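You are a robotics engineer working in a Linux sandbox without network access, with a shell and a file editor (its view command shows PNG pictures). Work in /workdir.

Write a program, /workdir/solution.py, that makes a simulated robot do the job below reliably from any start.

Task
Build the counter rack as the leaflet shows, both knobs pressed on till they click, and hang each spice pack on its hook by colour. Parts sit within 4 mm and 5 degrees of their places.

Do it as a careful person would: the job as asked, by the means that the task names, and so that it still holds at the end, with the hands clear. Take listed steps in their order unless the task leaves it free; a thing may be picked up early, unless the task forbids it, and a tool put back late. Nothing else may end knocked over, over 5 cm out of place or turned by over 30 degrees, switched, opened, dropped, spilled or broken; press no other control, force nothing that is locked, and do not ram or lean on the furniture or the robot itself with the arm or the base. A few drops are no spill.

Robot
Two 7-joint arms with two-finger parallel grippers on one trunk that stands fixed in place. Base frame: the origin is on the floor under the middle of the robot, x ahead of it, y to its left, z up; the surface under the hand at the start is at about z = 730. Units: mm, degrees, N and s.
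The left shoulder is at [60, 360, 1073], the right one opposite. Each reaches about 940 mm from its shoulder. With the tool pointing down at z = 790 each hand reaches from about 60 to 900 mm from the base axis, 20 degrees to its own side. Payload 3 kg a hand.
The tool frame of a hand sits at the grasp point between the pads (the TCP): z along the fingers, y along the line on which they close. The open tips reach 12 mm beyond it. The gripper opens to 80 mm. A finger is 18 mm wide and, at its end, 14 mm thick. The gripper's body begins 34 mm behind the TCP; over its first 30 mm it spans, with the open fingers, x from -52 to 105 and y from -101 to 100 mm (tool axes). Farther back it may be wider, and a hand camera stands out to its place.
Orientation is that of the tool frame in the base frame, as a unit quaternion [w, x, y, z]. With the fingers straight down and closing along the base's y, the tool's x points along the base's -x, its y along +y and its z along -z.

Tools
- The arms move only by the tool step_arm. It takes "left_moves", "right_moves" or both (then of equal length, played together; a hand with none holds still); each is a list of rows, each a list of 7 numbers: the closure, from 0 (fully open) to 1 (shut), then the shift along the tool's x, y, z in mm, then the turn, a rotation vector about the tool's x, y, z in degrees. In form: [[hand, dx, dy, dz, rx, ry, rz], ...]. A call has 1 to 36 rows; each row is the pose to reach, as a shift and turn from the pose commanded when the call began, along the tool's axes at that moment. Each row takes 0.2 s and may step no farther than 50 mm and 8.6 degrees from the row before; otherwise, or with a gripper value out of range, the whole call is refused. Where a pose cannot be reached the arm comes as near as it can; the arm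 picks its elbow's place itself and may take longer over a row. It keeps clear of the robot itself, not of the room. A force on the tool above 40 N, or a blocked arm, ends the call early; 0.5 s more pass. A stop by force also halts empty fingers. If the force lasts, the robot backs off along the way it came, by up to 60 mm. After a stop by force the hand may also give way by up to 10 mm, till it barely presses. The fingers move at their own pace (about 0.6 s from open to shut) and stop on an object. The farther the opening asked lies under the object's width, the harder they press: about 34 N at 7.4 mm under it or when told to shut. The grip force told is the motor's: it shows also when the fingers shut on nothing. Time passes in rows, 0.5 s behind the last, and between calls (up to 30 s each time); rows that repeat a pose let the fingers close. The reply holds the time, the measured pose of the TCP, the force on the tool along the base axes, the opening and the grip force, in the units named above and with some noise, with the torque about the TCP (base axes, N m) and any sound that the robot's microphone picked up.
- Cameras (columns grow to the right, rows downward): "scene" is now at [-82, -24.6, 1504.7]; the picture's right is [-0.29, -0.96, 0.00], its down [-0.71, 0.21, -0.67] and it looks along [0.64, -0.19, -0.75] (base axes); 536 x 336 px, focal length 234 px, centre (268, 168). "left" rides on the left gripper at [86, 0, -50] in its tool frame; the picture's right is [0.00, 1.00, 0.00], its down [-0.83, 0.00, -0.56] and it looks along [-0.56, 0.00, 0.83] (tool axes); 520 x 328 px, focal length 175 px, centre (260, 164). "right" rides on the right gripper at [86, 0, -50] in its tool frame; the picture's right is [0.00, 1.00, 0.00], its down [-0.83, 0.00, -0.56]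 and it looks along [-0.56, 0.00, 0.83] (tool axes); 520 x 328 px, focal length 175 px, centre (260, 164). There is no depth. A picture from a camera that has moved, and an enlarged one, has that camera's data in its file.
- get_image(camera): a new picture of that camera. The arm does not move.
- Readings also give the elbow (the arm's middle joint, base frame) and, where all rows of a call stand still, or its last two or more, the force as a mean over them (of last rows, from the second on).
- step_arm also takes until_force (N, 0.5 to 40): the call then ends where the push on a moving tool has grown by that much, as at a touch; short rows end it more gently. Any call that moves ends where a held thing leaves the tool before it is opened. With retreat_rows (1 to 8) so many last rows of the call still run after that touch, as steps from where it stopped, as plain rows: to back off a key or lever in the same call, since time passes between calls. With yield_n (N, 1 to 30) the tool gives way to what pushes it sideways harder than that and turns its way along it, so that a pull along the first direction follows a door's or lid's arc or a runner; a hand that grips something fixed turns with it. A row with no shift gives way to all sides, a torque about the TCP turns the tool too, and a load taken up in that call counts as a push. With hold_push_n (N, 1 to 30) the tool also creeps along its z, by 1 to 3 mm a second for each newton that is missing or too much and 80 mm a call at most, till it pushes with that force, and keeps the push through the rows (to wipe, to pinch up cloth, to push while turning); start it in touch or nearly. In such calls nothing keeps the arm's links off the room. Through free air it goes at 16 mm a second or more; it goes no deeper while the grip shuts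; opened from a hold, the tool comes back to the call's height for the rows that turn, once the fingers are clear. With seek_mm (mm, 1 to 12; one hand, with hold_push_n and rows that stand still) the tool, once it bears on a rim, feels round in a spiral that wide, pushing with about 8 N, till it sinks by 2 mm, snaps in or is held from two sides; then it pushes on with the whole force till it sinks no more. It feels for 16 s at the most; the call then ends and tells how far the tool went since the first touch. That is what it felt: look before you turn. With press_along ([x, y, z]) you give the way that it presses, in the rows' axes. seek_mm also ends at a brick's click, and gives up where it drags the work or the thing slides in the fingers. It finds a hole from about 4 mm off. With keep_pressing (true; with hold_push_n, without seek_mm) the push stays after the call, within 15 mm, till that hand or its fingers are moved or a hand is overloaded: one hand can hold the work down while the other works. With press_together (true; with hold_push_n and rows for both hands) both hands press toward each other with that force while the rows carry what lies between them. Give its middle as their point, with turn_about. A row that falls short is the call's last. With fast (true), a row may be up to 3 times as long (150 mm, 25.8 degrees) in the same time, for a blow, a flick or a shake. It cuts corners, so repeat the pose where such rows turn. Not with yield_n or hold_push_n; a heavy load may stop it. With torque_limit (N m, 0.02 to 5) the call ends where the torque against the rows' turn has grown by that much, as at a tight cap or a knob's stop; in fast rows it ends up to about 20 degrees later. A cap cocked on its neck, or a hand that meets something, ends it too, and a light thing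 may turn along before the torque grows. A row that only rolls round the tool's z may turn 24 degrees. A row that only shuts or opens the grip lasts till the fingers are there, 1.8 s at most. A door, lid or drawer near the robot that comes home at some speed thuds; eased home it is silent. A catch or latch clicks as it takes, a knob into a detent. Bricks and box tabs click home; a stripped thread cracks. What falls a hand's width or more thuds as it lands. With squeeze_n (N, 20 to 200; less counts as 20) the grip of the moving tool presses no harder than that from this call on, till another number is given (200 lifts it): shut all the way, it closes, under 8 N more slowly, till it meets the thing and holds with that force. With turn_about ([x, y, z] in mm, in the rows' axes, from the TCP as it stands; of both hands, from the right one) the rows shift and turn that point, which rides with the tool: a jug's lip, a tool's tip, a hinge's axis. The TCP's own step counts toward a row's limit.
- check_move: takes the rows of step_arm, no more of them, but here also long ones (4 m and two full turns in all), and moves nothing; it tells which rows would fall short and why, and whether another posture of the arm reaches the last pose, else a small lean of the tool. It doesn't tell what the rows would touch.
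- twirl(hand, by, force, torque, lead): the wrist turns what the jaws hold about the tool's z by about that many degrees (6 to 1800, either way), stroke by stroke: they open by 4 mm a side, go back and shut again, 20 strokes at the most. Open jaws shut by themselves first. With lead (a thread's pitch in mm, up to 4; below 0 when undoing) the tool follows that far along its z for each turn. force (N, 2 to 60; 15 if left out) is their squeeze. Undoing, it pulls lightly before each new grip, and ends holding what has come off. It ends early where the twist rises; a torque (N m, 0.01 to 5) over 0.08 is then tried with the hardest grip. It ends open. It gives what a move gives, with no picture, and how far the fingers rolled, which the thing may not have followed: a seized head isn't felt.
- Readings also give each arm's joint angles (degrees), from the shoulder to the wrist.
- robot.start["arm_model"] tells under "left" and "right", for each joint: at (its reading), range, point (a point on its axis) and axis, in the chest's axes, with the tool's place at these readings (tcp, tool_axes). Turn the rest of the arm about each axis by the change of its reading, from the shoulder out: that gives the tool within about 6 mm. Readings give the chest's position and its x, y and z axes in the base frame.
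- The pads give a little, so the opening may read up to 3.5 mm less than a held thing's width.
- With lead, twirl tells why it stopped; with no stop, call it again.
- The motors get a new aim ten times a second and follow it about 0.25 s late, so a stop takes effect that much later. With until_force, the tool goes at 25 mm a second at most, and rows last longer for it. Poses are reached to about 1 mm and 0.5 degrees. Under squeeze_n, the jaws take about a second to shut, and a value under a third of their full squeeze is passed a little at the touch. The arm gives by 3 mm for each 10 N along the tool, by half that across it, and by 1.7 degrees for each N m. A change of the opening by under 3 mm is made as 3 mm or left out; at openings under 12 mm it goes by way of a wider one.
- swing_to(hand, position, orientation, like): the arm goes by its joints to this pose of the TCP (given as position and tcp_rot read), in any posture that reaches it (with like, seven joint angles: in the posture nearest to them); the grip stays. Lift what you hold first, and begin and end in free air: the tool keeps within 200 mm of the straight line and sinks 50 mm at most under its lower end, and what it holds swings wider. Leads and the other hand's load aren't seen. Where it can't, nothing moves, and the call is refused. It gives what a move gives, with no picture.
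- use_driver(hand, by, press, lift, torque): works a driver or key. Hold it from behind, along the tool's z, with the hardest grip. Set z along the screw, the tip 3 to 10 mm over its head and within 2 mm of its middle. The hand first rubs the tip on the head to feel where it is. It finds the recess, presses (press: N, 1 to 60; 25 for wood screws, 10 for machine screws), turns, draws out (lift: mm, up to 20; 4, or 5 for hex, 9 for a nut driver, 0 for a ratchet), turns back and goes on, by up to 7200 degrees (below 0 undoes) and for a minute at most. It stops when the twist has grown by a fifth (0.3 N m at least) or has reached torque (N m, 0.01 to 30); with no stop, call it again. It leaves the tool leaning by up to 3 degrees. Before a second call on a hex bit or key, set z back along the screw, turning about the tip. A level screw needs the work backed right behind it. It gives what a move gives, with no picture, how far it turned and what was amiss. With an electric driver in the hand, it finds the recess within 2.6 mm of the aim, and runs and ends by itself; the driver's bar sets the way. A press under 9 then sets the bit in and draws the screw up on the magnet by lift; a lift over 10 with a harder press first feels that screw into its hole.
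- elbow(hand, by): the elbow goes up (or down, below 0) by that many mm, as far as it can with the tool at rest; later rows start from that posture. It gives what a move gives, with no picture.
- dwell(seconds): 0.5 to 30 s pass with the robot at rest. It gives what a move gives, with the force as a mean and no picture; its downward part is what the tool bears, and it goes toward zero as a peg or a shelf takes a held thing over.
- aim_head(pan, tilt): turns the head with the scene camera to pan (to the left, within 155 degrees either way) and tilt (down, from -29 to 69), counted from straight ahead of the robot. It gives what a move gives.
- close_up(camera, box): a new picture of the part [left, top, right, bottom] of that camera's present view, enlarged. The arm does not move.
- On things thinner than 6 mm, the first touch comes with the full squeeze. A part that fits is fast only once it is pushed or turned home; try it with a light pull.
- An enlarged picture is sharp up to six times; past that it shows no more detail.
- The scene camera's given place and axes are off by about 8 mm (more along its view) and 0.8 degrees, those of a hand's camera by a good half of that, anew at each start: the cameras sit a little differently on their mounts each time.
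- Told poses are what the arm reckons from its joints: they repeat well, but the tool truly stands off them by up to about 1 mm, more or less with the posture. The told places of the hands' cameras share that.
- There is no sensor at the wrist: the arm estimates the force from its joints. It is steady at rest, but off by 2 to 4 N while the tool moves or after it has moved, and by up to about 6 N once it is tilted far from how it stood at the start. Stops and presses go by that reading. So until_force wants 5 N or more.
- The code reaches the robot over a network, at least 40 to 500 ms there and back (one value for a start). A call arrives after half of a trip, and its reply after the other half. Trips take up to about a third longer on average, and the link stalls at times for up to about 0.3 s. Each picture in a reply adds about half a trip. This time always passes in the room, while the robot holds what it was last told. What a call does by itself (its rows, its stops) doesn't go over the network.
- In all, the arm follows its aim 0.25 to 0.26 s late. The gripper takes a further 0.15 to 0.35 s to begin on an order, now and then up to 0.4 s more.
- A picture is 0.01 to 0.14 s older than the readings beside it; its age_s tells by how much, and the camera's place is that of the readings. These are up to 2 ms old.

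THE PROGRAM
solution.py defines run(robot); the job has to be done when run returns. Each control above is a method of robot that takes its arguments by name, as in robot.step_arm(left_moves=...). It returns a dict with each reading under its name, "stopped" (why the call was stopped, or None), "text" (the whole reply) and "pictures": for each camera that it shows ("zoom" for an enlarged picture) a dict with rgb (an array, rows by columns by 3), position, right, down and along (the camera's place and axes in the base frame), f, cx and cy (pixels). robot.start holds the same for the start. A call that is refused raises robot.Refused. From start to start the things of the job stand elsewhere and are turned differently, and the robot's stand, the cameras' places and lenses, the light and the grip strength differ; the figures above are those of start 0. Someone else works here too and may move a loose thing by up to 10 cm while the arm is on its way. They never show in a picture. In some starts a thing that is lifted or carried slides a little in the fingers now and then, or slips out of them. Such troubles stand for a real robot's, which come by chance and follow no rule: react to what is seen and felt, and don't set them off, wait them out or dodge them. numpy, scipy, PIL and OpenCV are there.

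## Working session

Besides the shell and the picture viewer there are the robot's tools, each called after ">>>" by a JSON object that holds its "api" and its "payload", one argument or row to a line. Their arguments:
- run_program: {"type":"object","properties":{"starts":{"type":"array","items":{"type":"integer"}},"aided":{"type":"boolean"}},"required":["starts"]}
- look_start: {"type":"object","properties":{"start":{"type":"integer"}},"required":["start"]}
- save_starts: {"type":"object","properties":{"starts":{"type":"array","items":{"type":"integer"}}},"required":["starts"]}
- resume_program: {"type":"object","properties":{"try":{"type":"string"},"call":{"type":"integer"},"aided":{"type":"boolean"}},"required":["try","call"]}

Start 0 reads:
time_s: 0.0
left_position: [625.8, 157.5, 1042.2]
left_tcp_rot: [0.0, 0.0, 1.0, 0.0]
left_wrist_force: [0.0, 0.0, 0.0]
left_wrist_torque: [0.0, 0.0, 0.0]
left_grip_width: 80.0
left_grip_force: 0.1
left_joint angles: [16.6, 10.6, 3.2, 109.2, -0.7, 60.2, 20.2]
left_elbow: [192.1, 316.1, 1368.0]
right_position: [451.1, -342.0, 1093.6]
right_tcp_rot: [-0.001, 0.001, 1.0, 0.0]
right_wrist_force: [0.0, 0.0, 0.0]
right_wrist_torque: [0.0, 0.0, 0.0]
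right_grip_width: 80.0
right_grip_force: 0.0
right_joint angles: [2.1, -28.6, 0.5, 143.8, 0.2, 64.8, 2.5]
right_elbow: [-19.0, -362.0, 1390.1]
chest position: [-0.0, 0.1, 1073.1]
chest axes: [[1.0, 0.0, 0.0], [0.0, 1.0, 0.0], [0.0, 0.0, 1.0]]
head pan, tilt: [-16.7, 48.3]
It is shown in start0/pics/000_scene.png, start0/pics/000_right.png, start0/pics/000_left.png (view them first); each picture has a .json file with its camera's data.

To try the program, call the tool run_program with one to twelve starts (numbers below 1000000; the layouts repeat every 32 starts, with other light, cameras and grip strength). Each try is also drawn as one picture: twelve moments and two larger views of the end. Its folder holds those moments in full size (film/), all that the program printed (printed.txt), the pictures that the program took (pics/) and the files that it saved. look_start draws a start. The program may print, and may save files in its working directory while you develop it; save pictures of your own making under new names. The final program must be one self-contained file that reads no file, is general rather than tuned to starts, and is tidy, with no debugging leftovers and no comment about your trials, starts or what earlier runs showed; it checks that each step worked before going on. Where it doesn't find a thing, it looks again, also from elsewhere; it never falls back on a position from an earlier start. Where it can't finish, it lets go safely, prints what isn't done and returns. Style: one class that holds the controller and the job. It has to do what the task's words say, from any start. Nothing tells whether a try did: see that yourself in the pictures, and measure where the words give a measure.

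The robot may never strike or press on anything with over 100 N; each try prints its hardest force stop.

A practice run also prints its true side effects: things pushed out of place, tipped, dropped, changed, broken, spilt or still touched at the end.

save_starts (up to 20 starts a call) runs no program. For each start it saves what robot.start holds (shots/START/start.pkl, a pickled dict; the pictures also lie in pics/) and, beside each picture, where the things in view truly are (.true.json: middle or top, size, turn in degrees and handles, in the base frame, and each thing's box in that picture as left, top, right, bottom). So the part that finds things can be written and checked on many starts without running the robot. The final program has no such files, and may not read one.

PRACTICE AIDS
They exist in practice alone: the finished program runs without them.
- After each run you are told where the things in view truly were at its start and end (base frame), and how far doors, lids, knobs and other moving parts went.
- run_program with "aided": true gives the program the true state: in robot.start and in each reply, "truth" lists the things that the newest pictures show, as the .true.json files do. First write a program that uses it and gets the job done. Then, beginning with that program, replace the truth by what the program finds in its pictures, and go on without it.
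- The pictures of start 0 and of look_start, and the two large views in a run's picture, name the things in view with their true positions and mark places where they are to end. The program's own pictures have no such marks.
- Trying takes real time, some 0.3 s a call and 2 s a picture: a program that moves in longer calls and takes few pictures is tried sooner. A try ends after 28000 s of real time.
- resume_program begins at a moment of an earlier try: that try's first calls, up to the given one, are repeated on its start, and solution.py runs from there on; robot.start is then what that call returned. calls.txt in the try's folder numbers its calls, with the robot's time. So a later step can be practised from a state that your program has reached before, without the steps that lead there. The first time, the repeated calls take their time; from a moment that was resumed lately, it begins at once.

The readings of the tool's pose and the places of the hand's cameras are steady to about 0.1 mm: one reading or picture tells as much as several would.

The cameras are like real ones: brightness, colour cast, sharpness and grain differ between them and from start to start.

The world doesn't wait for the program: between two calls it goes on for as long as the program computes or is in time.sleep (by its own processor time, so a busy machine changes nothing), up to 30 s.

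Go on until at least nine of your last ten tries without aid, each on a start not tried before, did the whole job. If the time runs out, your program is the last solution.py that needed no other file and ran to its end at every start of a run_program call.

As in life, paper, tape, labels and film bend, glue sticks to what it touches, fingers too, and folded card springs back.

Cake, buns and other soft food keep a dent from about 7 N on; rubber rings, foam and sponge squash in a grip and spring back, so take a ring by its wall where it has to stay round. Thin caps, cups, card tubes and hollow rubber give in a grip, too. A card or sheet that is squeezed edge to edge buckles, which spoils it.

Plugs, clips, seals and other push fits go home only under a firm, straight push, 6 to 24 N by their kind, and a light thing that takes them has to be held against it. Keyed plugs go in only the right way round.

```bash
cd /workdir; ls -laR . | head -50; cat start0/pics/*.json; nproc; free -g; python3 -c "import cv2,scipy,numpy;print(cv2.__version__,scipy.__version__,numpy.__version__)"
```

```text
.:
total 16
drwxr-xr-x  4 agent agent 4096 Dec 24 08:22 .
drwxr-xr-x 22 root  root  4096 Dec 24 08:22 ..
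drwxr-xr-x  2 agent agent 4096 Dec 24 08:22 pics
drwxr-xr-x  3 agent agent 4096 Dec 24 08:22 start0

./pics:
total 8
drwxr-xr-x 2 agent agent 4096 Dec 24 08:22 .
drwxr-xr-x 4 agent agent 4096 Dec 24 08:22 ..

./start0:
total 12
drwxr-xr-x 3 agent agent 4096 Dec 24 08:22 .
drwxr-xr-x 4 agent agent 4096 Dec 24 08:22 ..
drwxr-xr-x 2 agent agent 4096 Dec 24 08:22 pics

./start0/pics:
total 836
drwxr-xr-x 2 agent agent   4096 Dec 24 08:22 .
drwxr-xr-x 3 agent agent   4096 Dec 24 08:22 ..
-rw-r--r-- 1 agent agent    194 Jan  1  1970 000_left.json
-rw-r--r-- 1 agent agent 263169 Jan  1  1970 000_left.png
-rw-r--r-- 1 agent agent    194 Jan  1  1970 000_right.json
-rw-r--r-- 1 agent agent 260080 Jan  1  1970 000_right.png
-rw-r--r-- 1 agent agent    197 Jan  1  1970 000_scene.json
-rw-r--r-- 1 agent agent 306505 Jan  1  1970 000_scene.png
{"position": [540.5, 156.5, 1093.2], "right": [-0.0003, 1.0, 0.0022], "down": [0.8275, -0.0009, 0.5614], "along": [0.5614, 0.0019, -0.8275], "f": 175.4, "cx": 260.0, "cy": 164.0, "age_s": 0.025}{"position": [364.4, -342.1, 1144.0], "right": [0.0015, 1.0, 0.0016], "down": [0.8283, -0.0022, 0.5603], "along": [0.5604, 0.0005, -0.8283], "f": 175.4, "cx": 260.0, "cy": 164.0, "age_s": 0.027}{"position": [-82.0, -24.6, 1504.7], "right": [-0.2878, -0.9577, 0.0], "down": [-0.7145, 0.2147, -0.6658], "along": [0.6377, -0.1916, -0.7461], "f": 233.7, "cx": 268.0, "cy": 168.0, "age_s": 0.037}2
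               total        used        free      shared  buff/cache   available
Mem:               3           0           3           0           0           3
Swap:              0           0           0
4.12.0 1.16.1 2.3.5
```

View /workdir/start0/pics/000_scene.png

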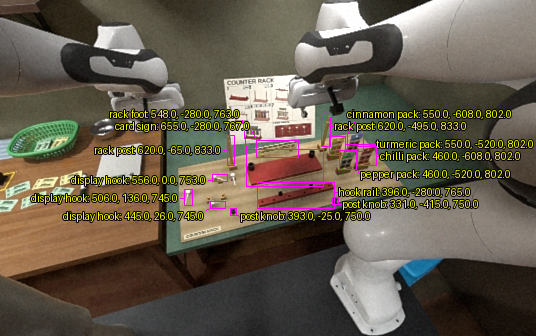

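View /workdir/start0/pics/000_right.png

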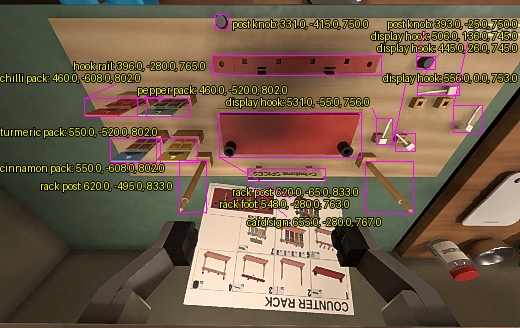

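View /workdir/start0/pics/000_left.png

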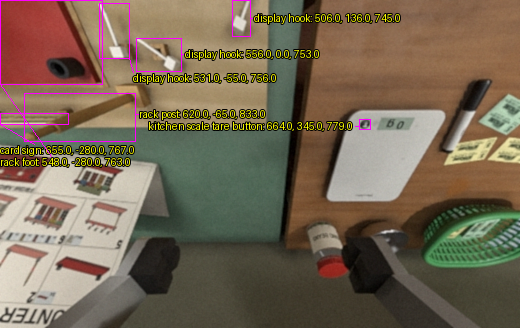

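>>> {"api": "save_starts", "payload": {
  "starts": [0,1,2,3,4,5,6,7,8,9,10,11,12,13,14,15,16,17,18,19]
}}

```text
shots/0: start.pkl, pics/000_scene.true.json, pics/000_right.true.json, pics/000_left.true.json
shots/1: start.pkl, pics/000_scene.true.json, pics/000_right.true.json, pics/000_left.true.json
shots/2: start.pkl, pics/000_scene.true.json, pics/000_right.true.json, pics/000_left.true.json
shots/3: start.pkl, pics/000_scene.true.json, pics/000_right.true.json, pics/000_left.true.json
shots/4: start.pkl, pics/000_scene.true.json, pics/000_right.true.json, pics/000_left.true.json
shots/5: start.pkl, pics/000_scene.true.json, pics/000_right.true.json, pics/000_left.true.json
shots/6: start.pkl, pics/000_scene.true.json, pics/000_right.true.json, pics/000_left.true.json
shots/7: start.pkl, pics/000_scene.true.json, pics/000_right.true.json, pics/000_left.true.json
shots/8: start.pkl, pics/000_scene.true.json, pics/000_right.true.json, pics/000_left.true.json
shots/9: start.pkl, pics/000_scene.true.json, pics/000_right.true.json, pics/000_left.true.json
shots/10: start.pkl, pics/000_scene.true.json, pics/000_right.true.json, pics/000_left.true.json
shots/11: start.pkl, pics/000_scene.true.json, pics/000_right.true.json, pics/000_left.true.json
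shots/12: start.pkl, pics/000_scene.true.json, pics/000_right.true.json, pics/000_left.true.json
shots/13: start.pkl, pics/000_scene.true.json, pics/000_right.true.json, pics/000_left.true.json
shots/14: start.pkl, pics/000_scene.true.json, pics/000_right.true.json, pics/000_left.true.json
shots/15: start.pkl, pics/000_scene.true.json, pics/000_right.true.json, pics/000_left.true.json
shots/16: start.pkl, pics/000_scene.true.json, pics/000_right.true.json, pics/000_left.true.json
shots/17: start.pkl, pics/000_scene.true.json, pics/000_right.true.json, pics/000_left.true.json
shots/18: start.pkl, pics/000_scene.true.json, pics/000_right.true.json, pics/000_left.true.json
shots/19: start.pkl, pics/000_scene.true.json, pics/000_right.true.json, pics/000_left.true.json
```

```bash
cd /workdir; cat > solution.py <<'E'
import numpy as np
from PIL import Image
def run(robot):
    print({k:v for k,v in robot.start.items() if k!='pictures'})
    for i,b in enumerate([[220,70,320,145],[222,75,272,110],[268,75,318,110],[222,105,272,142],[268,105,318,142],[170,125,270,225],[240,125,340,225],[300,110,390,185]]):
        r=robot.close_up(camera='scene',box=b)
        print(r['text'])
        print({k:v for k,v in r['pictures']['zoom'].items() if k!='rgb'}, r['pictures']['zoom']['rgb'].shape)
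    for b in [[180,180,360,320],[200,40,400,190],[360,40,500,220],[70,80,220,220]]:
        r=robot.close_up(camera='right',box=b)
E
```

```text
(no output)
```

>>> {"api": "run_program", "payload": {
  "starts": [0],
  "aided": true
}}

```text
start 0: the program ran to its end; ended at 3 s after 12 calls; force stops 0; side effects: none; picture: runs/002_start0/film.png
truly, at the start (base frame, mm): rack post middle [620.0, -65.0, 833.0], turned -90.0 degrees; rack post middle [620.0, -495.0, 833.0], turned -90.0 degrees; hook rail middle [396.0, -280.0, 765.0], turned -90.0 degrees; display hook middle [531.0, -55.0, 756.0], turned -90.0 degrees; pepper pack middle [460.0, -520.0, 802.0], turned -90.0 degrees; display hook middle [445.0, 26.0, 745.0], turned 13.0 degrees; turmeric pack middle [550.0, -520.0, 802.0], turned -90.0 degrees; display hook middle [556.0, 0.0, 753.0], turned -36.0 degrees; chilli pack middle [460.0, -608.0, 802.0], turned -90.0 degrees; display hook middle [506.0, 136.0, 745.0], turned -115.0 degrees; cinnamon pack middle [550.0, -608.0, 802.0], turned -90.0 degrees; card sign middle [655.0, -280.0, 767.0], turned -90.0 degrees; post knob middle [393.0, -25.0, 750.0], turned 77.0 degrees; post knob middle [331.0, -415.0, 750.0], turned -167.0 degrees; kitchen scale tare button middle [664.0, 345.0, 779.0], slid to -0.0 (shut 0.0, open 2.0); rack foot middle [548.0, -280.0, 763.0], turned -90.0 degrees
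truly, at the end (base frame, mm): rack post middle [620.0, -65.0, 833.0], turned -90.0 degrees; rack post middle [620.0, -495.0, 833.0], turned -90.0 degrees; hook rail middle [396.0, -280.0, 765.0], turned -90.0 degrees; display hook middle [531.0, -55.0, 756.0], turned -90.0 degrees; pepper pack middle [460.0, -520.0, 802.0], turned -90.0 degrees; display hook middle [445.0, 26.0, 745.0], turned 13.0 degrees; turmeric pack middle [550.0, -520.0, 802.0], turned -90.0 degrees; display hook middle [556.0, 0.0, 753.0], turned -36.0 degrees; chilli pack middle [460.0, -608.0, 802.0], turned -90.0 degrees; display hook middle [506.0, 136.0, 745.0], turned -115.0 degrees; cinnamon pack middle [550.0, -608.0, 802.0], turned -90.0 degrees; card sign middle [655.0, -280.0, 767.0], turned -90.0 degrees; post knob middle [393.0, -25.0, 750.0], turned 77.0 degrees; post knob middle [331.0, -415.0, 750.0], turned -167.0 degrees; kitchen scale tare button middle [664.0, 345.0, 779.0], slid to -0.0 (shut 0.0, open 2.0); rack foot middle [548.0, -280.0, 763.0], turned -90.0 degrees
truly, parts that move: kitchen scale tare button slides from 0 (shut) to 2 (open) mm: -0 at the start, -0 to -0 on the way, -0 at the end
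 False, False, False], 'tcp': [451.1, -342.0, 20.5], 'tool_axes': [[-1.0, 0.0011, 0.0017], [0.0011, 1.0, -0.0003], [-0.0017, -0.0003, -1.0]]}}}
4.48 times; it has an f, cx and cy of its own
{'position': array([ -82. ,  -24.6, 1504.7]), 'right': array([-0.2878, -0.9577,  0.    ]), 'down': array([-0.7145,  0.2147, -0.6658]), 'along': array([ 0.6377, -0.1916, -0.7461]), 'f': 1047.0, 'cx': 259.0, 'cy': 439.0, 'age_s': 0.024} (336, 536, 3)
9.60 times; it has an f, cx and cy of its own
{'position': array([ -82. ,  -24.6, 1504.7]), 'right': array([-0.2878, -0.9577,  0.    ]), 'down': array([-0.7145,  0.2147, -0.6658]), 'along': array([ 0.6377, -0.1916, -0.7461]), 'f': 2243.7, 'cx': 469.6, 'cy': 892.8, 'age_s': 0.034} (336, 536, 3)
9.60 times; it has an f, cx and cy of its own
{'position': array([ -82. ,  -24.6, 1504.7]), 'right': array([-0.2878, -0.9577,  0.    ]), 'down': array([-0.7145,  0.2147, -0.6658]), 'along': array([ 0.6377, -0.1916, -0.7461]), 'f': 2243.7, 'cx': 28.0, 'cy': 892.8, 'age_s': 0.043} (336, 536, 3)
9.08 times; it has an f, cx and cy of its own
{'position': array([ -82. ,  -24.6, 1504.7]), 'right': array([-0.2878, -0.9577,  0.    ]), 'down': array([-0.7145,  0.2147, -0.6658]), 'along': array([ 0.6377, -0.1916, -0.7461]), 'f': 2122.4, 'cx': 458.7, 'cy': 572.1, 'age_s': 0.043} (336, 536, 3)
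9.08 times; it has an f, cx and cy of its own
{'position': array([ -82. ,  -24.6, 1504.7]), 'right': array([-0.2878, -0.9577,  0.    ]), 'down': array([-0.7145,  0.2147, -0.6658]), 'along': array([ 0.6377, -0.1916, -0.7461]), 'f': 2122.4, 'cx': 41.0, 'cy': 572.1, 'age_s': 0.029} (336, 536, 3)
3.36 times; it has an f, cx and cy of its own
{'position': array([ -82. ,  -24.6, 1504.7]), 'right': array([-0.2878, -0.9577,  0.    ]), 'down': array([-0.7145,  0.2147, -0.6658]), 'along': array([ 0.6377, -0.1916, -0.7461]), 'f': 785.3, 'cx': 429.3, 'cy': 144.5, 'age_s': 0.029} (336, 536, 3)
3.36 times; it has an f, cx and cy of its own
{'position': array([ -82. ,  -24.6, 1504.7]), 'right': array([-0.2878, -0.9577,  0.    ]), 'down': array([-0.7145,  0.2147, -0.6658]), 'along': array([ 0.6377, -0.1916, -0.7461]), 'f': 785.3, 'cx': 194.1, 'cy': 144.5, 'age_s': 0.039} (336, 536, 3)
4.48 times; it has an f, cx and cy of its own
{'position': array([ -82. ,  -24.6, 1504.7]), 'right': array([-0.2878, -0.9577,  0.    ]), 'down': array([-0.7145,  0.2147, -0.6658]), 'along': array([ 0.6377, -0.1916, -0.7461]), 'f': 1047.0, 'cx': -77.0, 'cy': 259.8, 'age_s': 0.015} (336, 536, 3)
```

```bash
cd /workdir; ls -R runs | head -50; head -c 9000 runs/002_start0/printed.txt; echo; cat shots/0/pics/000_scene.true.json
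```

```text
runs:
002_start0

runs/002_start0:
calls.txt
film
film.png
pics
printed.txt
solution.py

runs/002_start0/film:
00_0s.png
01_0s.png
02_0s.png
03_0s.png
04_0s.png
05_0s.png
06_3s.png
07_3s.png
08_3s.png
09_3s.png
10_3s.png
11_3s.png

runs/002_start0/pics:
000_left.json
000_left.png
000_right.json
000_right.png
000_scene.json
000_scene.png
001_zoom.json
001_zoom.png
002_zoom.json
002_zoom.png
003_zoom.json
003_zoom.png
004_zoom.json
004_zoom.png
005_zoom.json
005_zoom.png
006_zoom.json
006_zoom.png
007_zoom.json
007_zoom.png
008_zoom.json
008_zoom.png
009_zoom.json
009_zoom.png
{'stopped': None, 'text': 'time_s: 0.0\nleft_position: [625.8, 157.5, 1042.2]\nleft_tcp_rot: [0.0, 0.0, 1.0, 0.0]\nleft_wrist_force: [0.0, 0.0, 0.0]\nleft_wrist_torque: [0.0, 0.0, 0.0]\nleft_grip_width: 80.0\nleft_grip_force: 0.1\nleft_joint angles: [16.6, 10.6, 3.2, 109.2, -0.7, 60.2, 20.2]\nleft_elbow: [192.1, 316.1, 1368.0]\nright_position: [451.1, -342.0, 1093.6]\nright_tcp_rot: [-0.001, 0.001, 1.0, 0.0]\nright_wrist_force: [0.0, 0.0, 0.0]\nright_wrist_torque: [0.0, 0.0, 0.0]\nright_grip_width: 80.0\nright_grip_force: 0.0\nright_joint angles: [2.1, -28.6, 0.5, 143.8, 0.2, 64.8, 2.5]\nright_elbow: [-19.0, -362.0, 1390.1]\nchest position: [-0.0, 0.1, 1073.1]\nchest axes: [[1.0, 0.0, 0.0], [0.0, 1.0, 0.0], [0.0, 0.0, 1.0]]\nhead pan, tilt: [-16.7, 48.3]', 'time_s': 0.0, 'left_position': [625.8, 157.5, 1042.2], 'left_tcp_rot': [0.0, 0.0, 1.0, 0.0], 'left_wrist_force': [0.0, 0.0, 0.0], 'left_wrist_torque': [0.0, 0.0, 0.0], 'left_grip_width': 80.0, 'left_grip_force': 0.1, 'left_joint angles': [16.6, 10.6, 3.2, 109.2, -0.7, 60.2, 20.2], 'left_elbow': [192.1, 316.1, 1368.0], 'right_position': [451.1, -342.0, 1093.6], 'right_tcp_rot': [-0.001, 0.001, 1.0, 0.0], 'right_wrist_force': [0.0, 0.0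, 0.0], 'right_wrist_torque': [0.0, 0.0, 0.0], 'right_grip_width': 80.0, 'right_grip_force': 0.0, 'right_joint angles': [2.1, -28.6, 0.5, 143.8, 0.2, 64.8, 2.5], 'right_elbow': [-19.0, -362.0, 1390.1], 'chest position': [-0.0, 0.1, 1073.1], 'chest axes': [[1.0, 0.0, 0.0], [0.0, 1.0, 0.0], [0.0, 0.0, 1.0]], 'head pan, tilt': [-16.7, 48.3], 'truth': [{'name': 'rack post', 'centre': [620.0, -65.0, 833.0], 'size': [14.0, 14.0, 187.0], 'yaw': -90.0, 'tilt': 0, 'foot_top_z': [740.0, 927.0]}, {'name': 'rack post', 'centre': [620.0, -495.0, 833.0], 'size': [14.0, 14.0, 187.0], 'yaw': -90.0, 'tilt': 0, 'foot_top_z': [740.0, 927.0]}, {'name': 'hook rail', 'centre': [396.0, -280.0, 765.0], 'size': [312.0, 29.0, 34.0], 'yaw': -90.0, 'tilt': 0, 'foot_top_z': [748.0, 782.0]}, {'name': 'display hook', 'centre': [531.0, -55.0, 756.0], 'size': [16.0, 62.0, 29.0], 'yaw': -90.0, 'tilt': 0, 'foot_top_z': [742.0, 771.0]}, {'name': 'pepper pack', 'centre': [460.0, -520.0, 802.0], 'size': [56.0, 10.0, 125.0], 'yaw': -90.0, 'tilt': 0, 'foot_top_z': [740.0, 865.0]}, {'name': 'display hook', 'centre': [445.0, 26.0, 745.0], 'size': [16.0, 62.0, 29.0], 'yaw': 13.0, 'tilt': 22, 'foot_top_z': [720.0, 770.0]}, {'name': 'turmeric pack', 'centre': [550.0, -520.0, 802.0], 'size': [56.0, 10.0, 125.0], 'yaw': -90.0, 'tilt': 0, 'foot_top_z': [740.0, 865.0]}, {'name': 'display hook', 'centre': [556.0, 0.0, 753.0], 'size': [16.0, 62.0, 29.0], 'yaw': -36.0, 'tilt': 5, 'foot_top_z': [736.0, 770.0]}, {'name': 'chilli pack', 'centre': [460.0, -608.0, 802.0], 'size': [56.0, 10.0, 125.0], 'yaw': -90.0, 'tilt': 0, 'foot_top_z': [740.0, 865.0]}, {'name': 'display hook', 'centre': [506.0, 136.0, 745.0], 'size': [16.0, 62.0, 29.0], 'yaw': -115.0, 'tilt': 22, 'foot_top_z': [720.0, 770.0]}, {'name': 'cinnamon pack', 'centre':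 [550.0, -608.0, 802.0], 'size': [56.0, 10.0, 125.0], 'yaw': -90.0, 'tilt': 0, 'foot_top_z': [740.0, 865.0]}, {'name': 'card sign', 'centre': [655.0, -280.0, 767.0], 'size': [200.0, 2.0, 55.0], 'yaw': -90.0, 'tilt': 0, 'foot_top_z': [740.0, 795.0]}, {'name': 'post knob', 'centre': [393.0, -25.0, 750.0], 'size': [20.0, 20.0, 19.0], 'yaw': 77.0, 'tilt': 0, 'foot_top_z': [740.0, 759.0]}, {'name': 'post knob', 'centre': [331.0, -415.0, 750.0], 'size': [20.0, 20.0, 19.0], 'yaw': -167.0, 'tilt': 0, 'foot_top_z': [740.0, 759.0]}, {'name': 'kitchen scale tare button', 'centre': [664.0, 345.0, 779.0], 'handles': [[664.0, 345.0, 781.0]], 'moves': 'slides', 'axis': [0.0, 0.0, -1.0], 'now': -0.0, 'shut_open': [0.0, 2.0]}, {'name': 'rack foot', 'centre': [548.0, -280.0, 763.0], 'size': [320.0, 105.0, 46.0], 'yaw': -90.0, 'tilt': 0, 'foot_top_z': [740.0, 786.0]}], 'arm_model': {'left': {'at': [16.64, 10.6, 3.24, 109.22, -0.69, 60.24, 20.19], 'range': [[-164.0, 164.0], [-99.0, 99.0], [-164.0, 164.0], [6.0, 174.0], [-164.0, 164.0], [-33.0, 179.0], [-209.0, 119.0]], 'point': [[60.0, 360.0, 0.0], [60.0, 360.0, 0.0], [115.7, 343.4, 310.6], [191.9, 315.7, 295.5], [543.6, 187.6, 176.2], [543.6, 187.6, 176.2], [626.1, 157.3, 69.2]], 'axis': [[0.0, 0.0, -1.0], [0.2864, 0.9581, 0.0], [-0.1762, 0.0527, -0.9829], [0.3391, 0.9407, -0.0104], [-0.8146, 0.2991, 0.4969], [0.3447, 0.9387, 0.0001], [0.0006, -0.0003, 1.0]], 'slides': [False, False, False, False, False, False, False], 'tcp': [626.0, 157.3, -30.8], 'tool_axes': [[-1.0, -0.0005, 0.0006], [-0.0005, 1.0, 0.0003], [-0.0006, 0.0003, -1.0]]}, 'right': {'at': [2.12, -28.56, 0.46, 143.82, 0.23, 64.83, 2.49], 'range': [[-164.0, 164.0], [-99.0, 99.0], [-164.0, 164.0], [6.0, 174.0], [-164.0, 164.0], [-33.0, 179.0], [-209.0, 119.0]], 'point': [[60.0,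 -360.0, 0.0], [60.0, -360.0, 0.0], [-91.0, -365.6, 277.6], [-18.6, -362.2, 317.0], [363.5, -345.7, 227.7], [363.5, -345.7, 227.7], [451.3, -342.0, 120.5]], 'axis': [[0.0, 0.0, 1.0], [-0.037, 0.9993, 0.0], [-0.4777, -0.0177, 0.8783], [-0.0441, 0.999, -0.0038], [0.9035, 0.0383, -0.4269], [-0.0424, 0.9991, -0.0002], [-0.0017, -0.0003, -1.0]], 'slides': [False, False, False, False, False, False, False], 'tcp': [451.1, -342.0, 20.5], 'tool_axes': [[-1.0, 0.0011, 0.0017], [0.0011, 1.0, -0.0003], [-0.0017, -0.0003, -1.0]]}}}
4.48 times; it has an f, cx and cy of its own
{'position': array([ -82. ,  -24.6, 1504.7]), 'right': array([-0.2878, -0.9577,  0.    ]), 'down': array([-0.7145,  0.2147, -0.6658]), 'along': array([ 0.6377, -0.1916, -0.7461]), 'f': 1047.0, 'cx': 259.0, 'cy': 439.0, 'age_s': 0.024} (336, 536, 3)
9.60 times; it has an f, cx and cy of its own
{'position': array([ -82. ,  -24.6, 1504.7]), 'right': array([-0.2878, -0.9577,  0.    ]), 'down': array([-0.7145,  0.2147, -0.6658]), 'along': array([ 0.6377, -0.1916, -0.7461]), 'f': 2243.7, 'cx': 469.6, 'cy': 892.8, 'age_s': 0.034} (336, 536, 3)
9.60 times; it has an f, cx and cy of its own
{'position': array([ -82. ,  -24.6, 1504.7]), 'right': array([-0.2878, -0.9577,  0.    ]), 'down': array([-0.7145,  0.2147, -0.6658]), 'along': array([ 0.6377, -0.1916, -0.7461]), 'f': 2243.7, 'cx': 28.0, 'cy': 892.8, 'age_s': 0.043} (336, 536, 3)
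9.08 times; it has an f, cx and cy of its own
{'position': array([ -82. ,  -24.6, 1504.7]), 'right': array([-0.2878, -0.9577,  0.    ]), 'down': array([-0.7145,  0.2147, -0.6658]), 'along': array([ 0.6377, -0.1916, -0.7461]), 'f': 2122.4, 'cx': 458.7, 'cy': 572.1, 'age_s': 0.043} (336, 536, 3)
9.08 times; it has an f, cx and cy of its own
{'position': array([ -82. ,  -24.6, 1504.7]), 'right': array([-0.2878, -0.9577,  0.    ]), 'down': array([-0.7145,  0.2147, -0.6658]), 'along': array([ 0.6377, -0.1916, -0.7461]), 'f': 2122.4, 'cx': 41.0, 'cy': 572.1, 'age_s': 0.029} (336, 536, 3)
3.36 times; it has an f, cx and cy of its own
{'position': array([ -82. ,  -24.6, 1504.7]), 'right': array([-0.2878, -0.9577,  0.    ]), 'down': array([-0.7145,  0.2147, -0.6658]), 'along': array([ 0.6377, -0.1916, -0.7461]), 'f': 785.3, 'cx': 429.3, 'cy': 144.5, 'age_s': 0.029} (336, 536, 3)
3.36 times; it has an f, cx and cy of its own
{'position': array([ -82. ,  -24.6, 1504.7]), 'right': array([-0.2878, -0.9577,  0.    ]), 'down': array([-0.7145,  0.2147, -0.6658]), 'along': array([ 0.6377, -0.1916, -0.7461]), 'f': 785.3, 'cx': 194.1, 'cy': 144.5, 'age_s': 0.039} (336, 536, 3)
4.48 times; it has an f, cx and cy of its own
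{'position': array([ -82. ,  -24.6, 1504.7]), 'right': array([-0.2878, -0.9577,  0.    ]), 'down': array([-0.7145,  0.2147, -0.6658]), 'along': array([ 0.6377, -0.1916, -0.7461]), 'f': 1047.0, 'cx': -77.0, 'cy': 259.8, 'age_s': 0.015} (336, 536, 3)

{"time_s": 0.0, "things": [{"name": "rack post", "centre": [620.0, -65.0, 833.0], "size": [14.0, 14.0, 187.0], "yaw": -90.0, "tilt": 0, "foot_top_z": [740.0, 927.0], "box": [227, 135, 234, 165]}, {"name": "rack post", "centre": [620.0, -495.0, 833.0], "size": [14.0, 14.0, 187.0], "yaw": -90.0, "tilt": 0, "foot_top_z": [740.0, 927.0], "box": [321, 117, 330, 146]}, {"name": "hook rail", "centre": [396.0, -280.0, 765.0], "size": [312.0, 29.0, 34.0], "yaw": -90.0, "tilt": 0, "foot_top_z": [748.0, 782.0], "box": [257, 182, 334, 208]}, {"name": "display hook", "centre": [531.0, -55.0, 756.0], "size": [16.0, 62.0, 29.0], "yaw": -90.0, "tilt": 0, "foot_top_z": [742.0, 771.0]}, {"name": "pepper pack", "centre": [460.0, -520.0, 802.0], "size": [56.0, 10.0, 125.0], "yaw": -90.0, "tilt": 0, "foot_top_z": [740.0, 865.0], "box": [339, 150, 356, 169]}, {"name": "display hook", "centre": [445.0, 26.0, 745.0], "size": [16.0, 62.0, 29.0], "yaw": 13.0, "tilt": 22, "foot_top_z": [720.0, 770.0], "box": [210, 201, 225, 208]}, {"name": "turmeric pack", "centre": [550.0, -520.0, 802.0], "size": [56.0, 10.0, 125.0], "yaw": -90.0, "tilt": 0, "foot_top_z": [740.0, 865.0], "box": [329, 136, 345, 155]}, {"name": "display hook", "centre": [556.0, 0.0, 753.0], "size": [16.0, 62.0, 29.0], "yaw": -36.0, "tilt": 5, "foot_top_z": [736.0, 770.0], "box": [212, 174, 227, 181]}, {"name": "chilli pack", "centre": [460.0, -608.0, 802.0], "size": [56.0, 10.0, 125.0], "yaw": -90.0, "tilt": 0, "foot_top_z": [740.0, 865.0], "box": [357, 146, 376, 165]}, {"name": "display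 hook", "centre": [506.0, 136.0, 745.0], "size": [16.0, 62.0, 29.0], "yaw": -115.0, "tilt": 22, "foot_top_z": [720.0, 770.0], "box": [184, 189, 192, 205]}, {"name": "cinnamon pack", "centre": [550.0, -608.0, 802.0], "size": [56.0, 10.0, 125.0], "yaw": -90.0, "tilt": 0, "foot_top_z": [740.0, 865.0], "box": [347, 133, 363, 151]}, {"name": "card sign", "centre": [655.0, -280.0, 767.0], "size": [200.0, 2.0, 55.0], "yaw": -90.0, "tilt": 0, "foot_top_z": [740.0, 795.0], "box": [256, 140, 298, 157]}, {"name": "post knob", "centre": [393.0, -25.0, 750.0], "size": [20.0, 20.0, 19.0], "yaw": 77.0, "tilt": 0, "foot_top_z": [740.0, 759.0], "box": [230, 208, 236, 215]}, {"name": "post knob", "centre": [331.0, -415.0, 750.0], "size": [20.0, 20.0, 19.0], "yaw": -167.0, "tilt": 0, "foot_top_z": [740.0, 759.0], "box": [332, 197, 338, 204]}, {"name": "kitchen scale tare button", "centre": [664.0, 345.0, 779.0], "handles": [[664.0, 345.0, 781.0]], "moves": "slides", "axis": [0.0, 0.0, -1.0], "now": -0.0, "shut_open": [0.0, 2.0]}, {"name": "rack foot", "centre": [548.0, -280.0, 763.0], "size": [320.0, 105.0, 46.0], "yaw": -90.0, "tilt": 0, "foot_top_z": [740.0, 786.0], "box": [246, 149, 323, 186]}]}
```

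View /workdir/runs/002_start0/film.png

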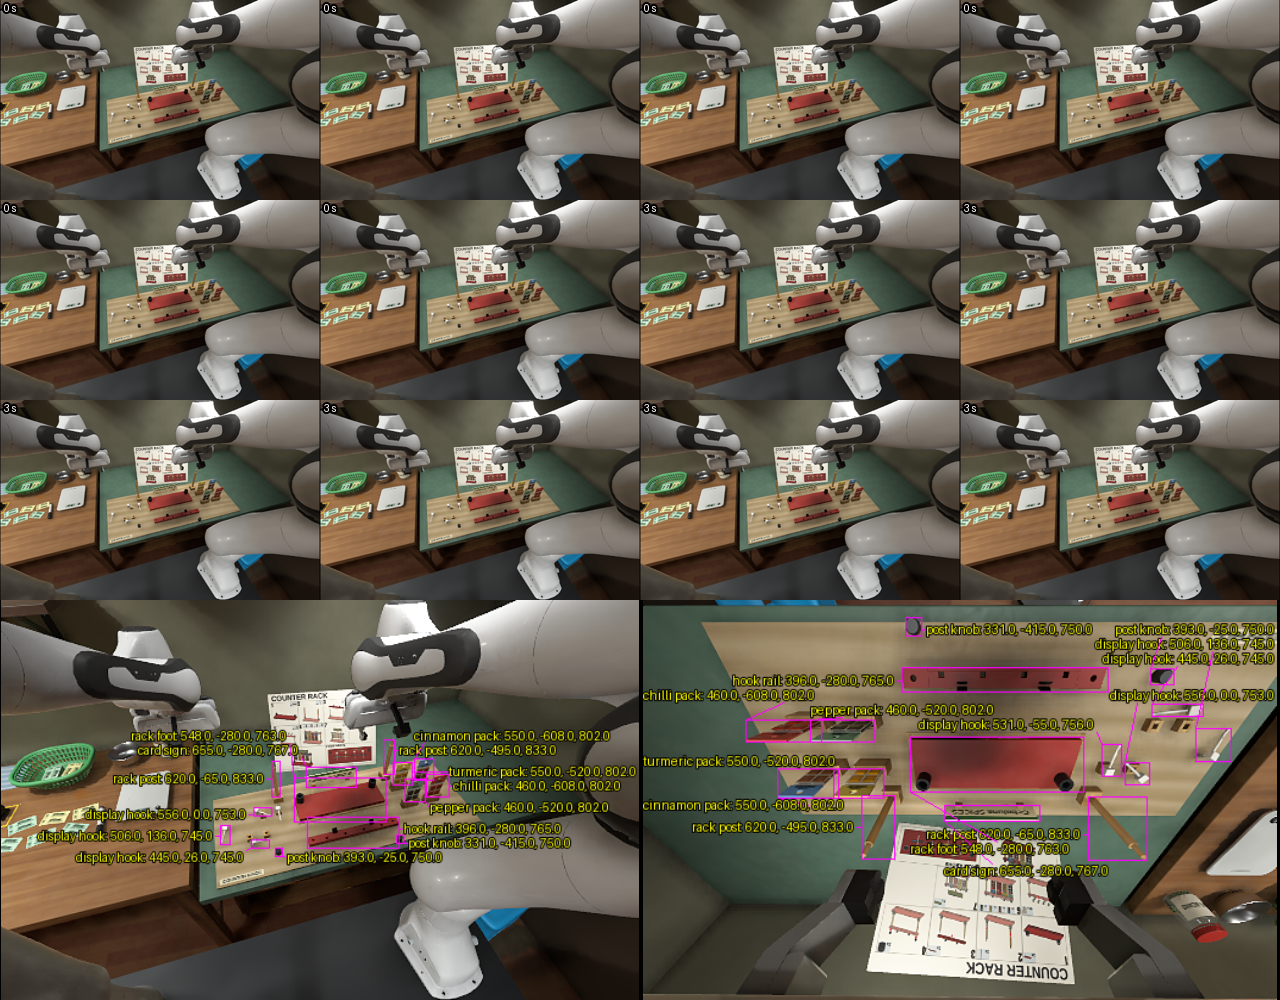

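```bash
cd /workdir; cat > mont.py <<'E'
import sys
from PIL import Image
# usage: mont.py out cols scale files...
out,cols,sc=sys.argv[1],int(sys.argv[2]),float(sys.argv[3])
ims=[]
for f in sys.argv[4:]:
    rot=f.endswith('@')
    im=Image.open(f.rstrip('@')).convert('RGB')
    if rot: im=im.rotate(180)
    ims.append(im.resize((int(im.width*sc),int(im.height*sc)),Image.LANCZOS))
w=max(i.width for i in ims);h=max(i.height for i in ims)
rows=(len(ims)+cols-1)//cols
M=Image.new('RGB',(w*cols,h*rows))
for k,i in enumerate(ims): M.paste(i,((k%cols)*w,(k//cols)*h))
M.save(out)
E
P=runs/002_start0/pics; python3 mont.py /tmp/a.png 2 1.5 $P/002_zoom.png $P/003_zoom.png $P/004_zoom.png $P/005_zoom.png;  python3 mont.py /tmp/b.png 2 1.5 $P/009_zoom.png@ $P/010_zoom.png@ $P/011_zoom.png@ $P/012_zoom.png@; python3 mont.py /tmp/c.png 2 1.5 $P/001_zoom.png $P/006_zoom.png $P/007_zoom.png $P/008_zoom.png
```

```text
(no output)
```

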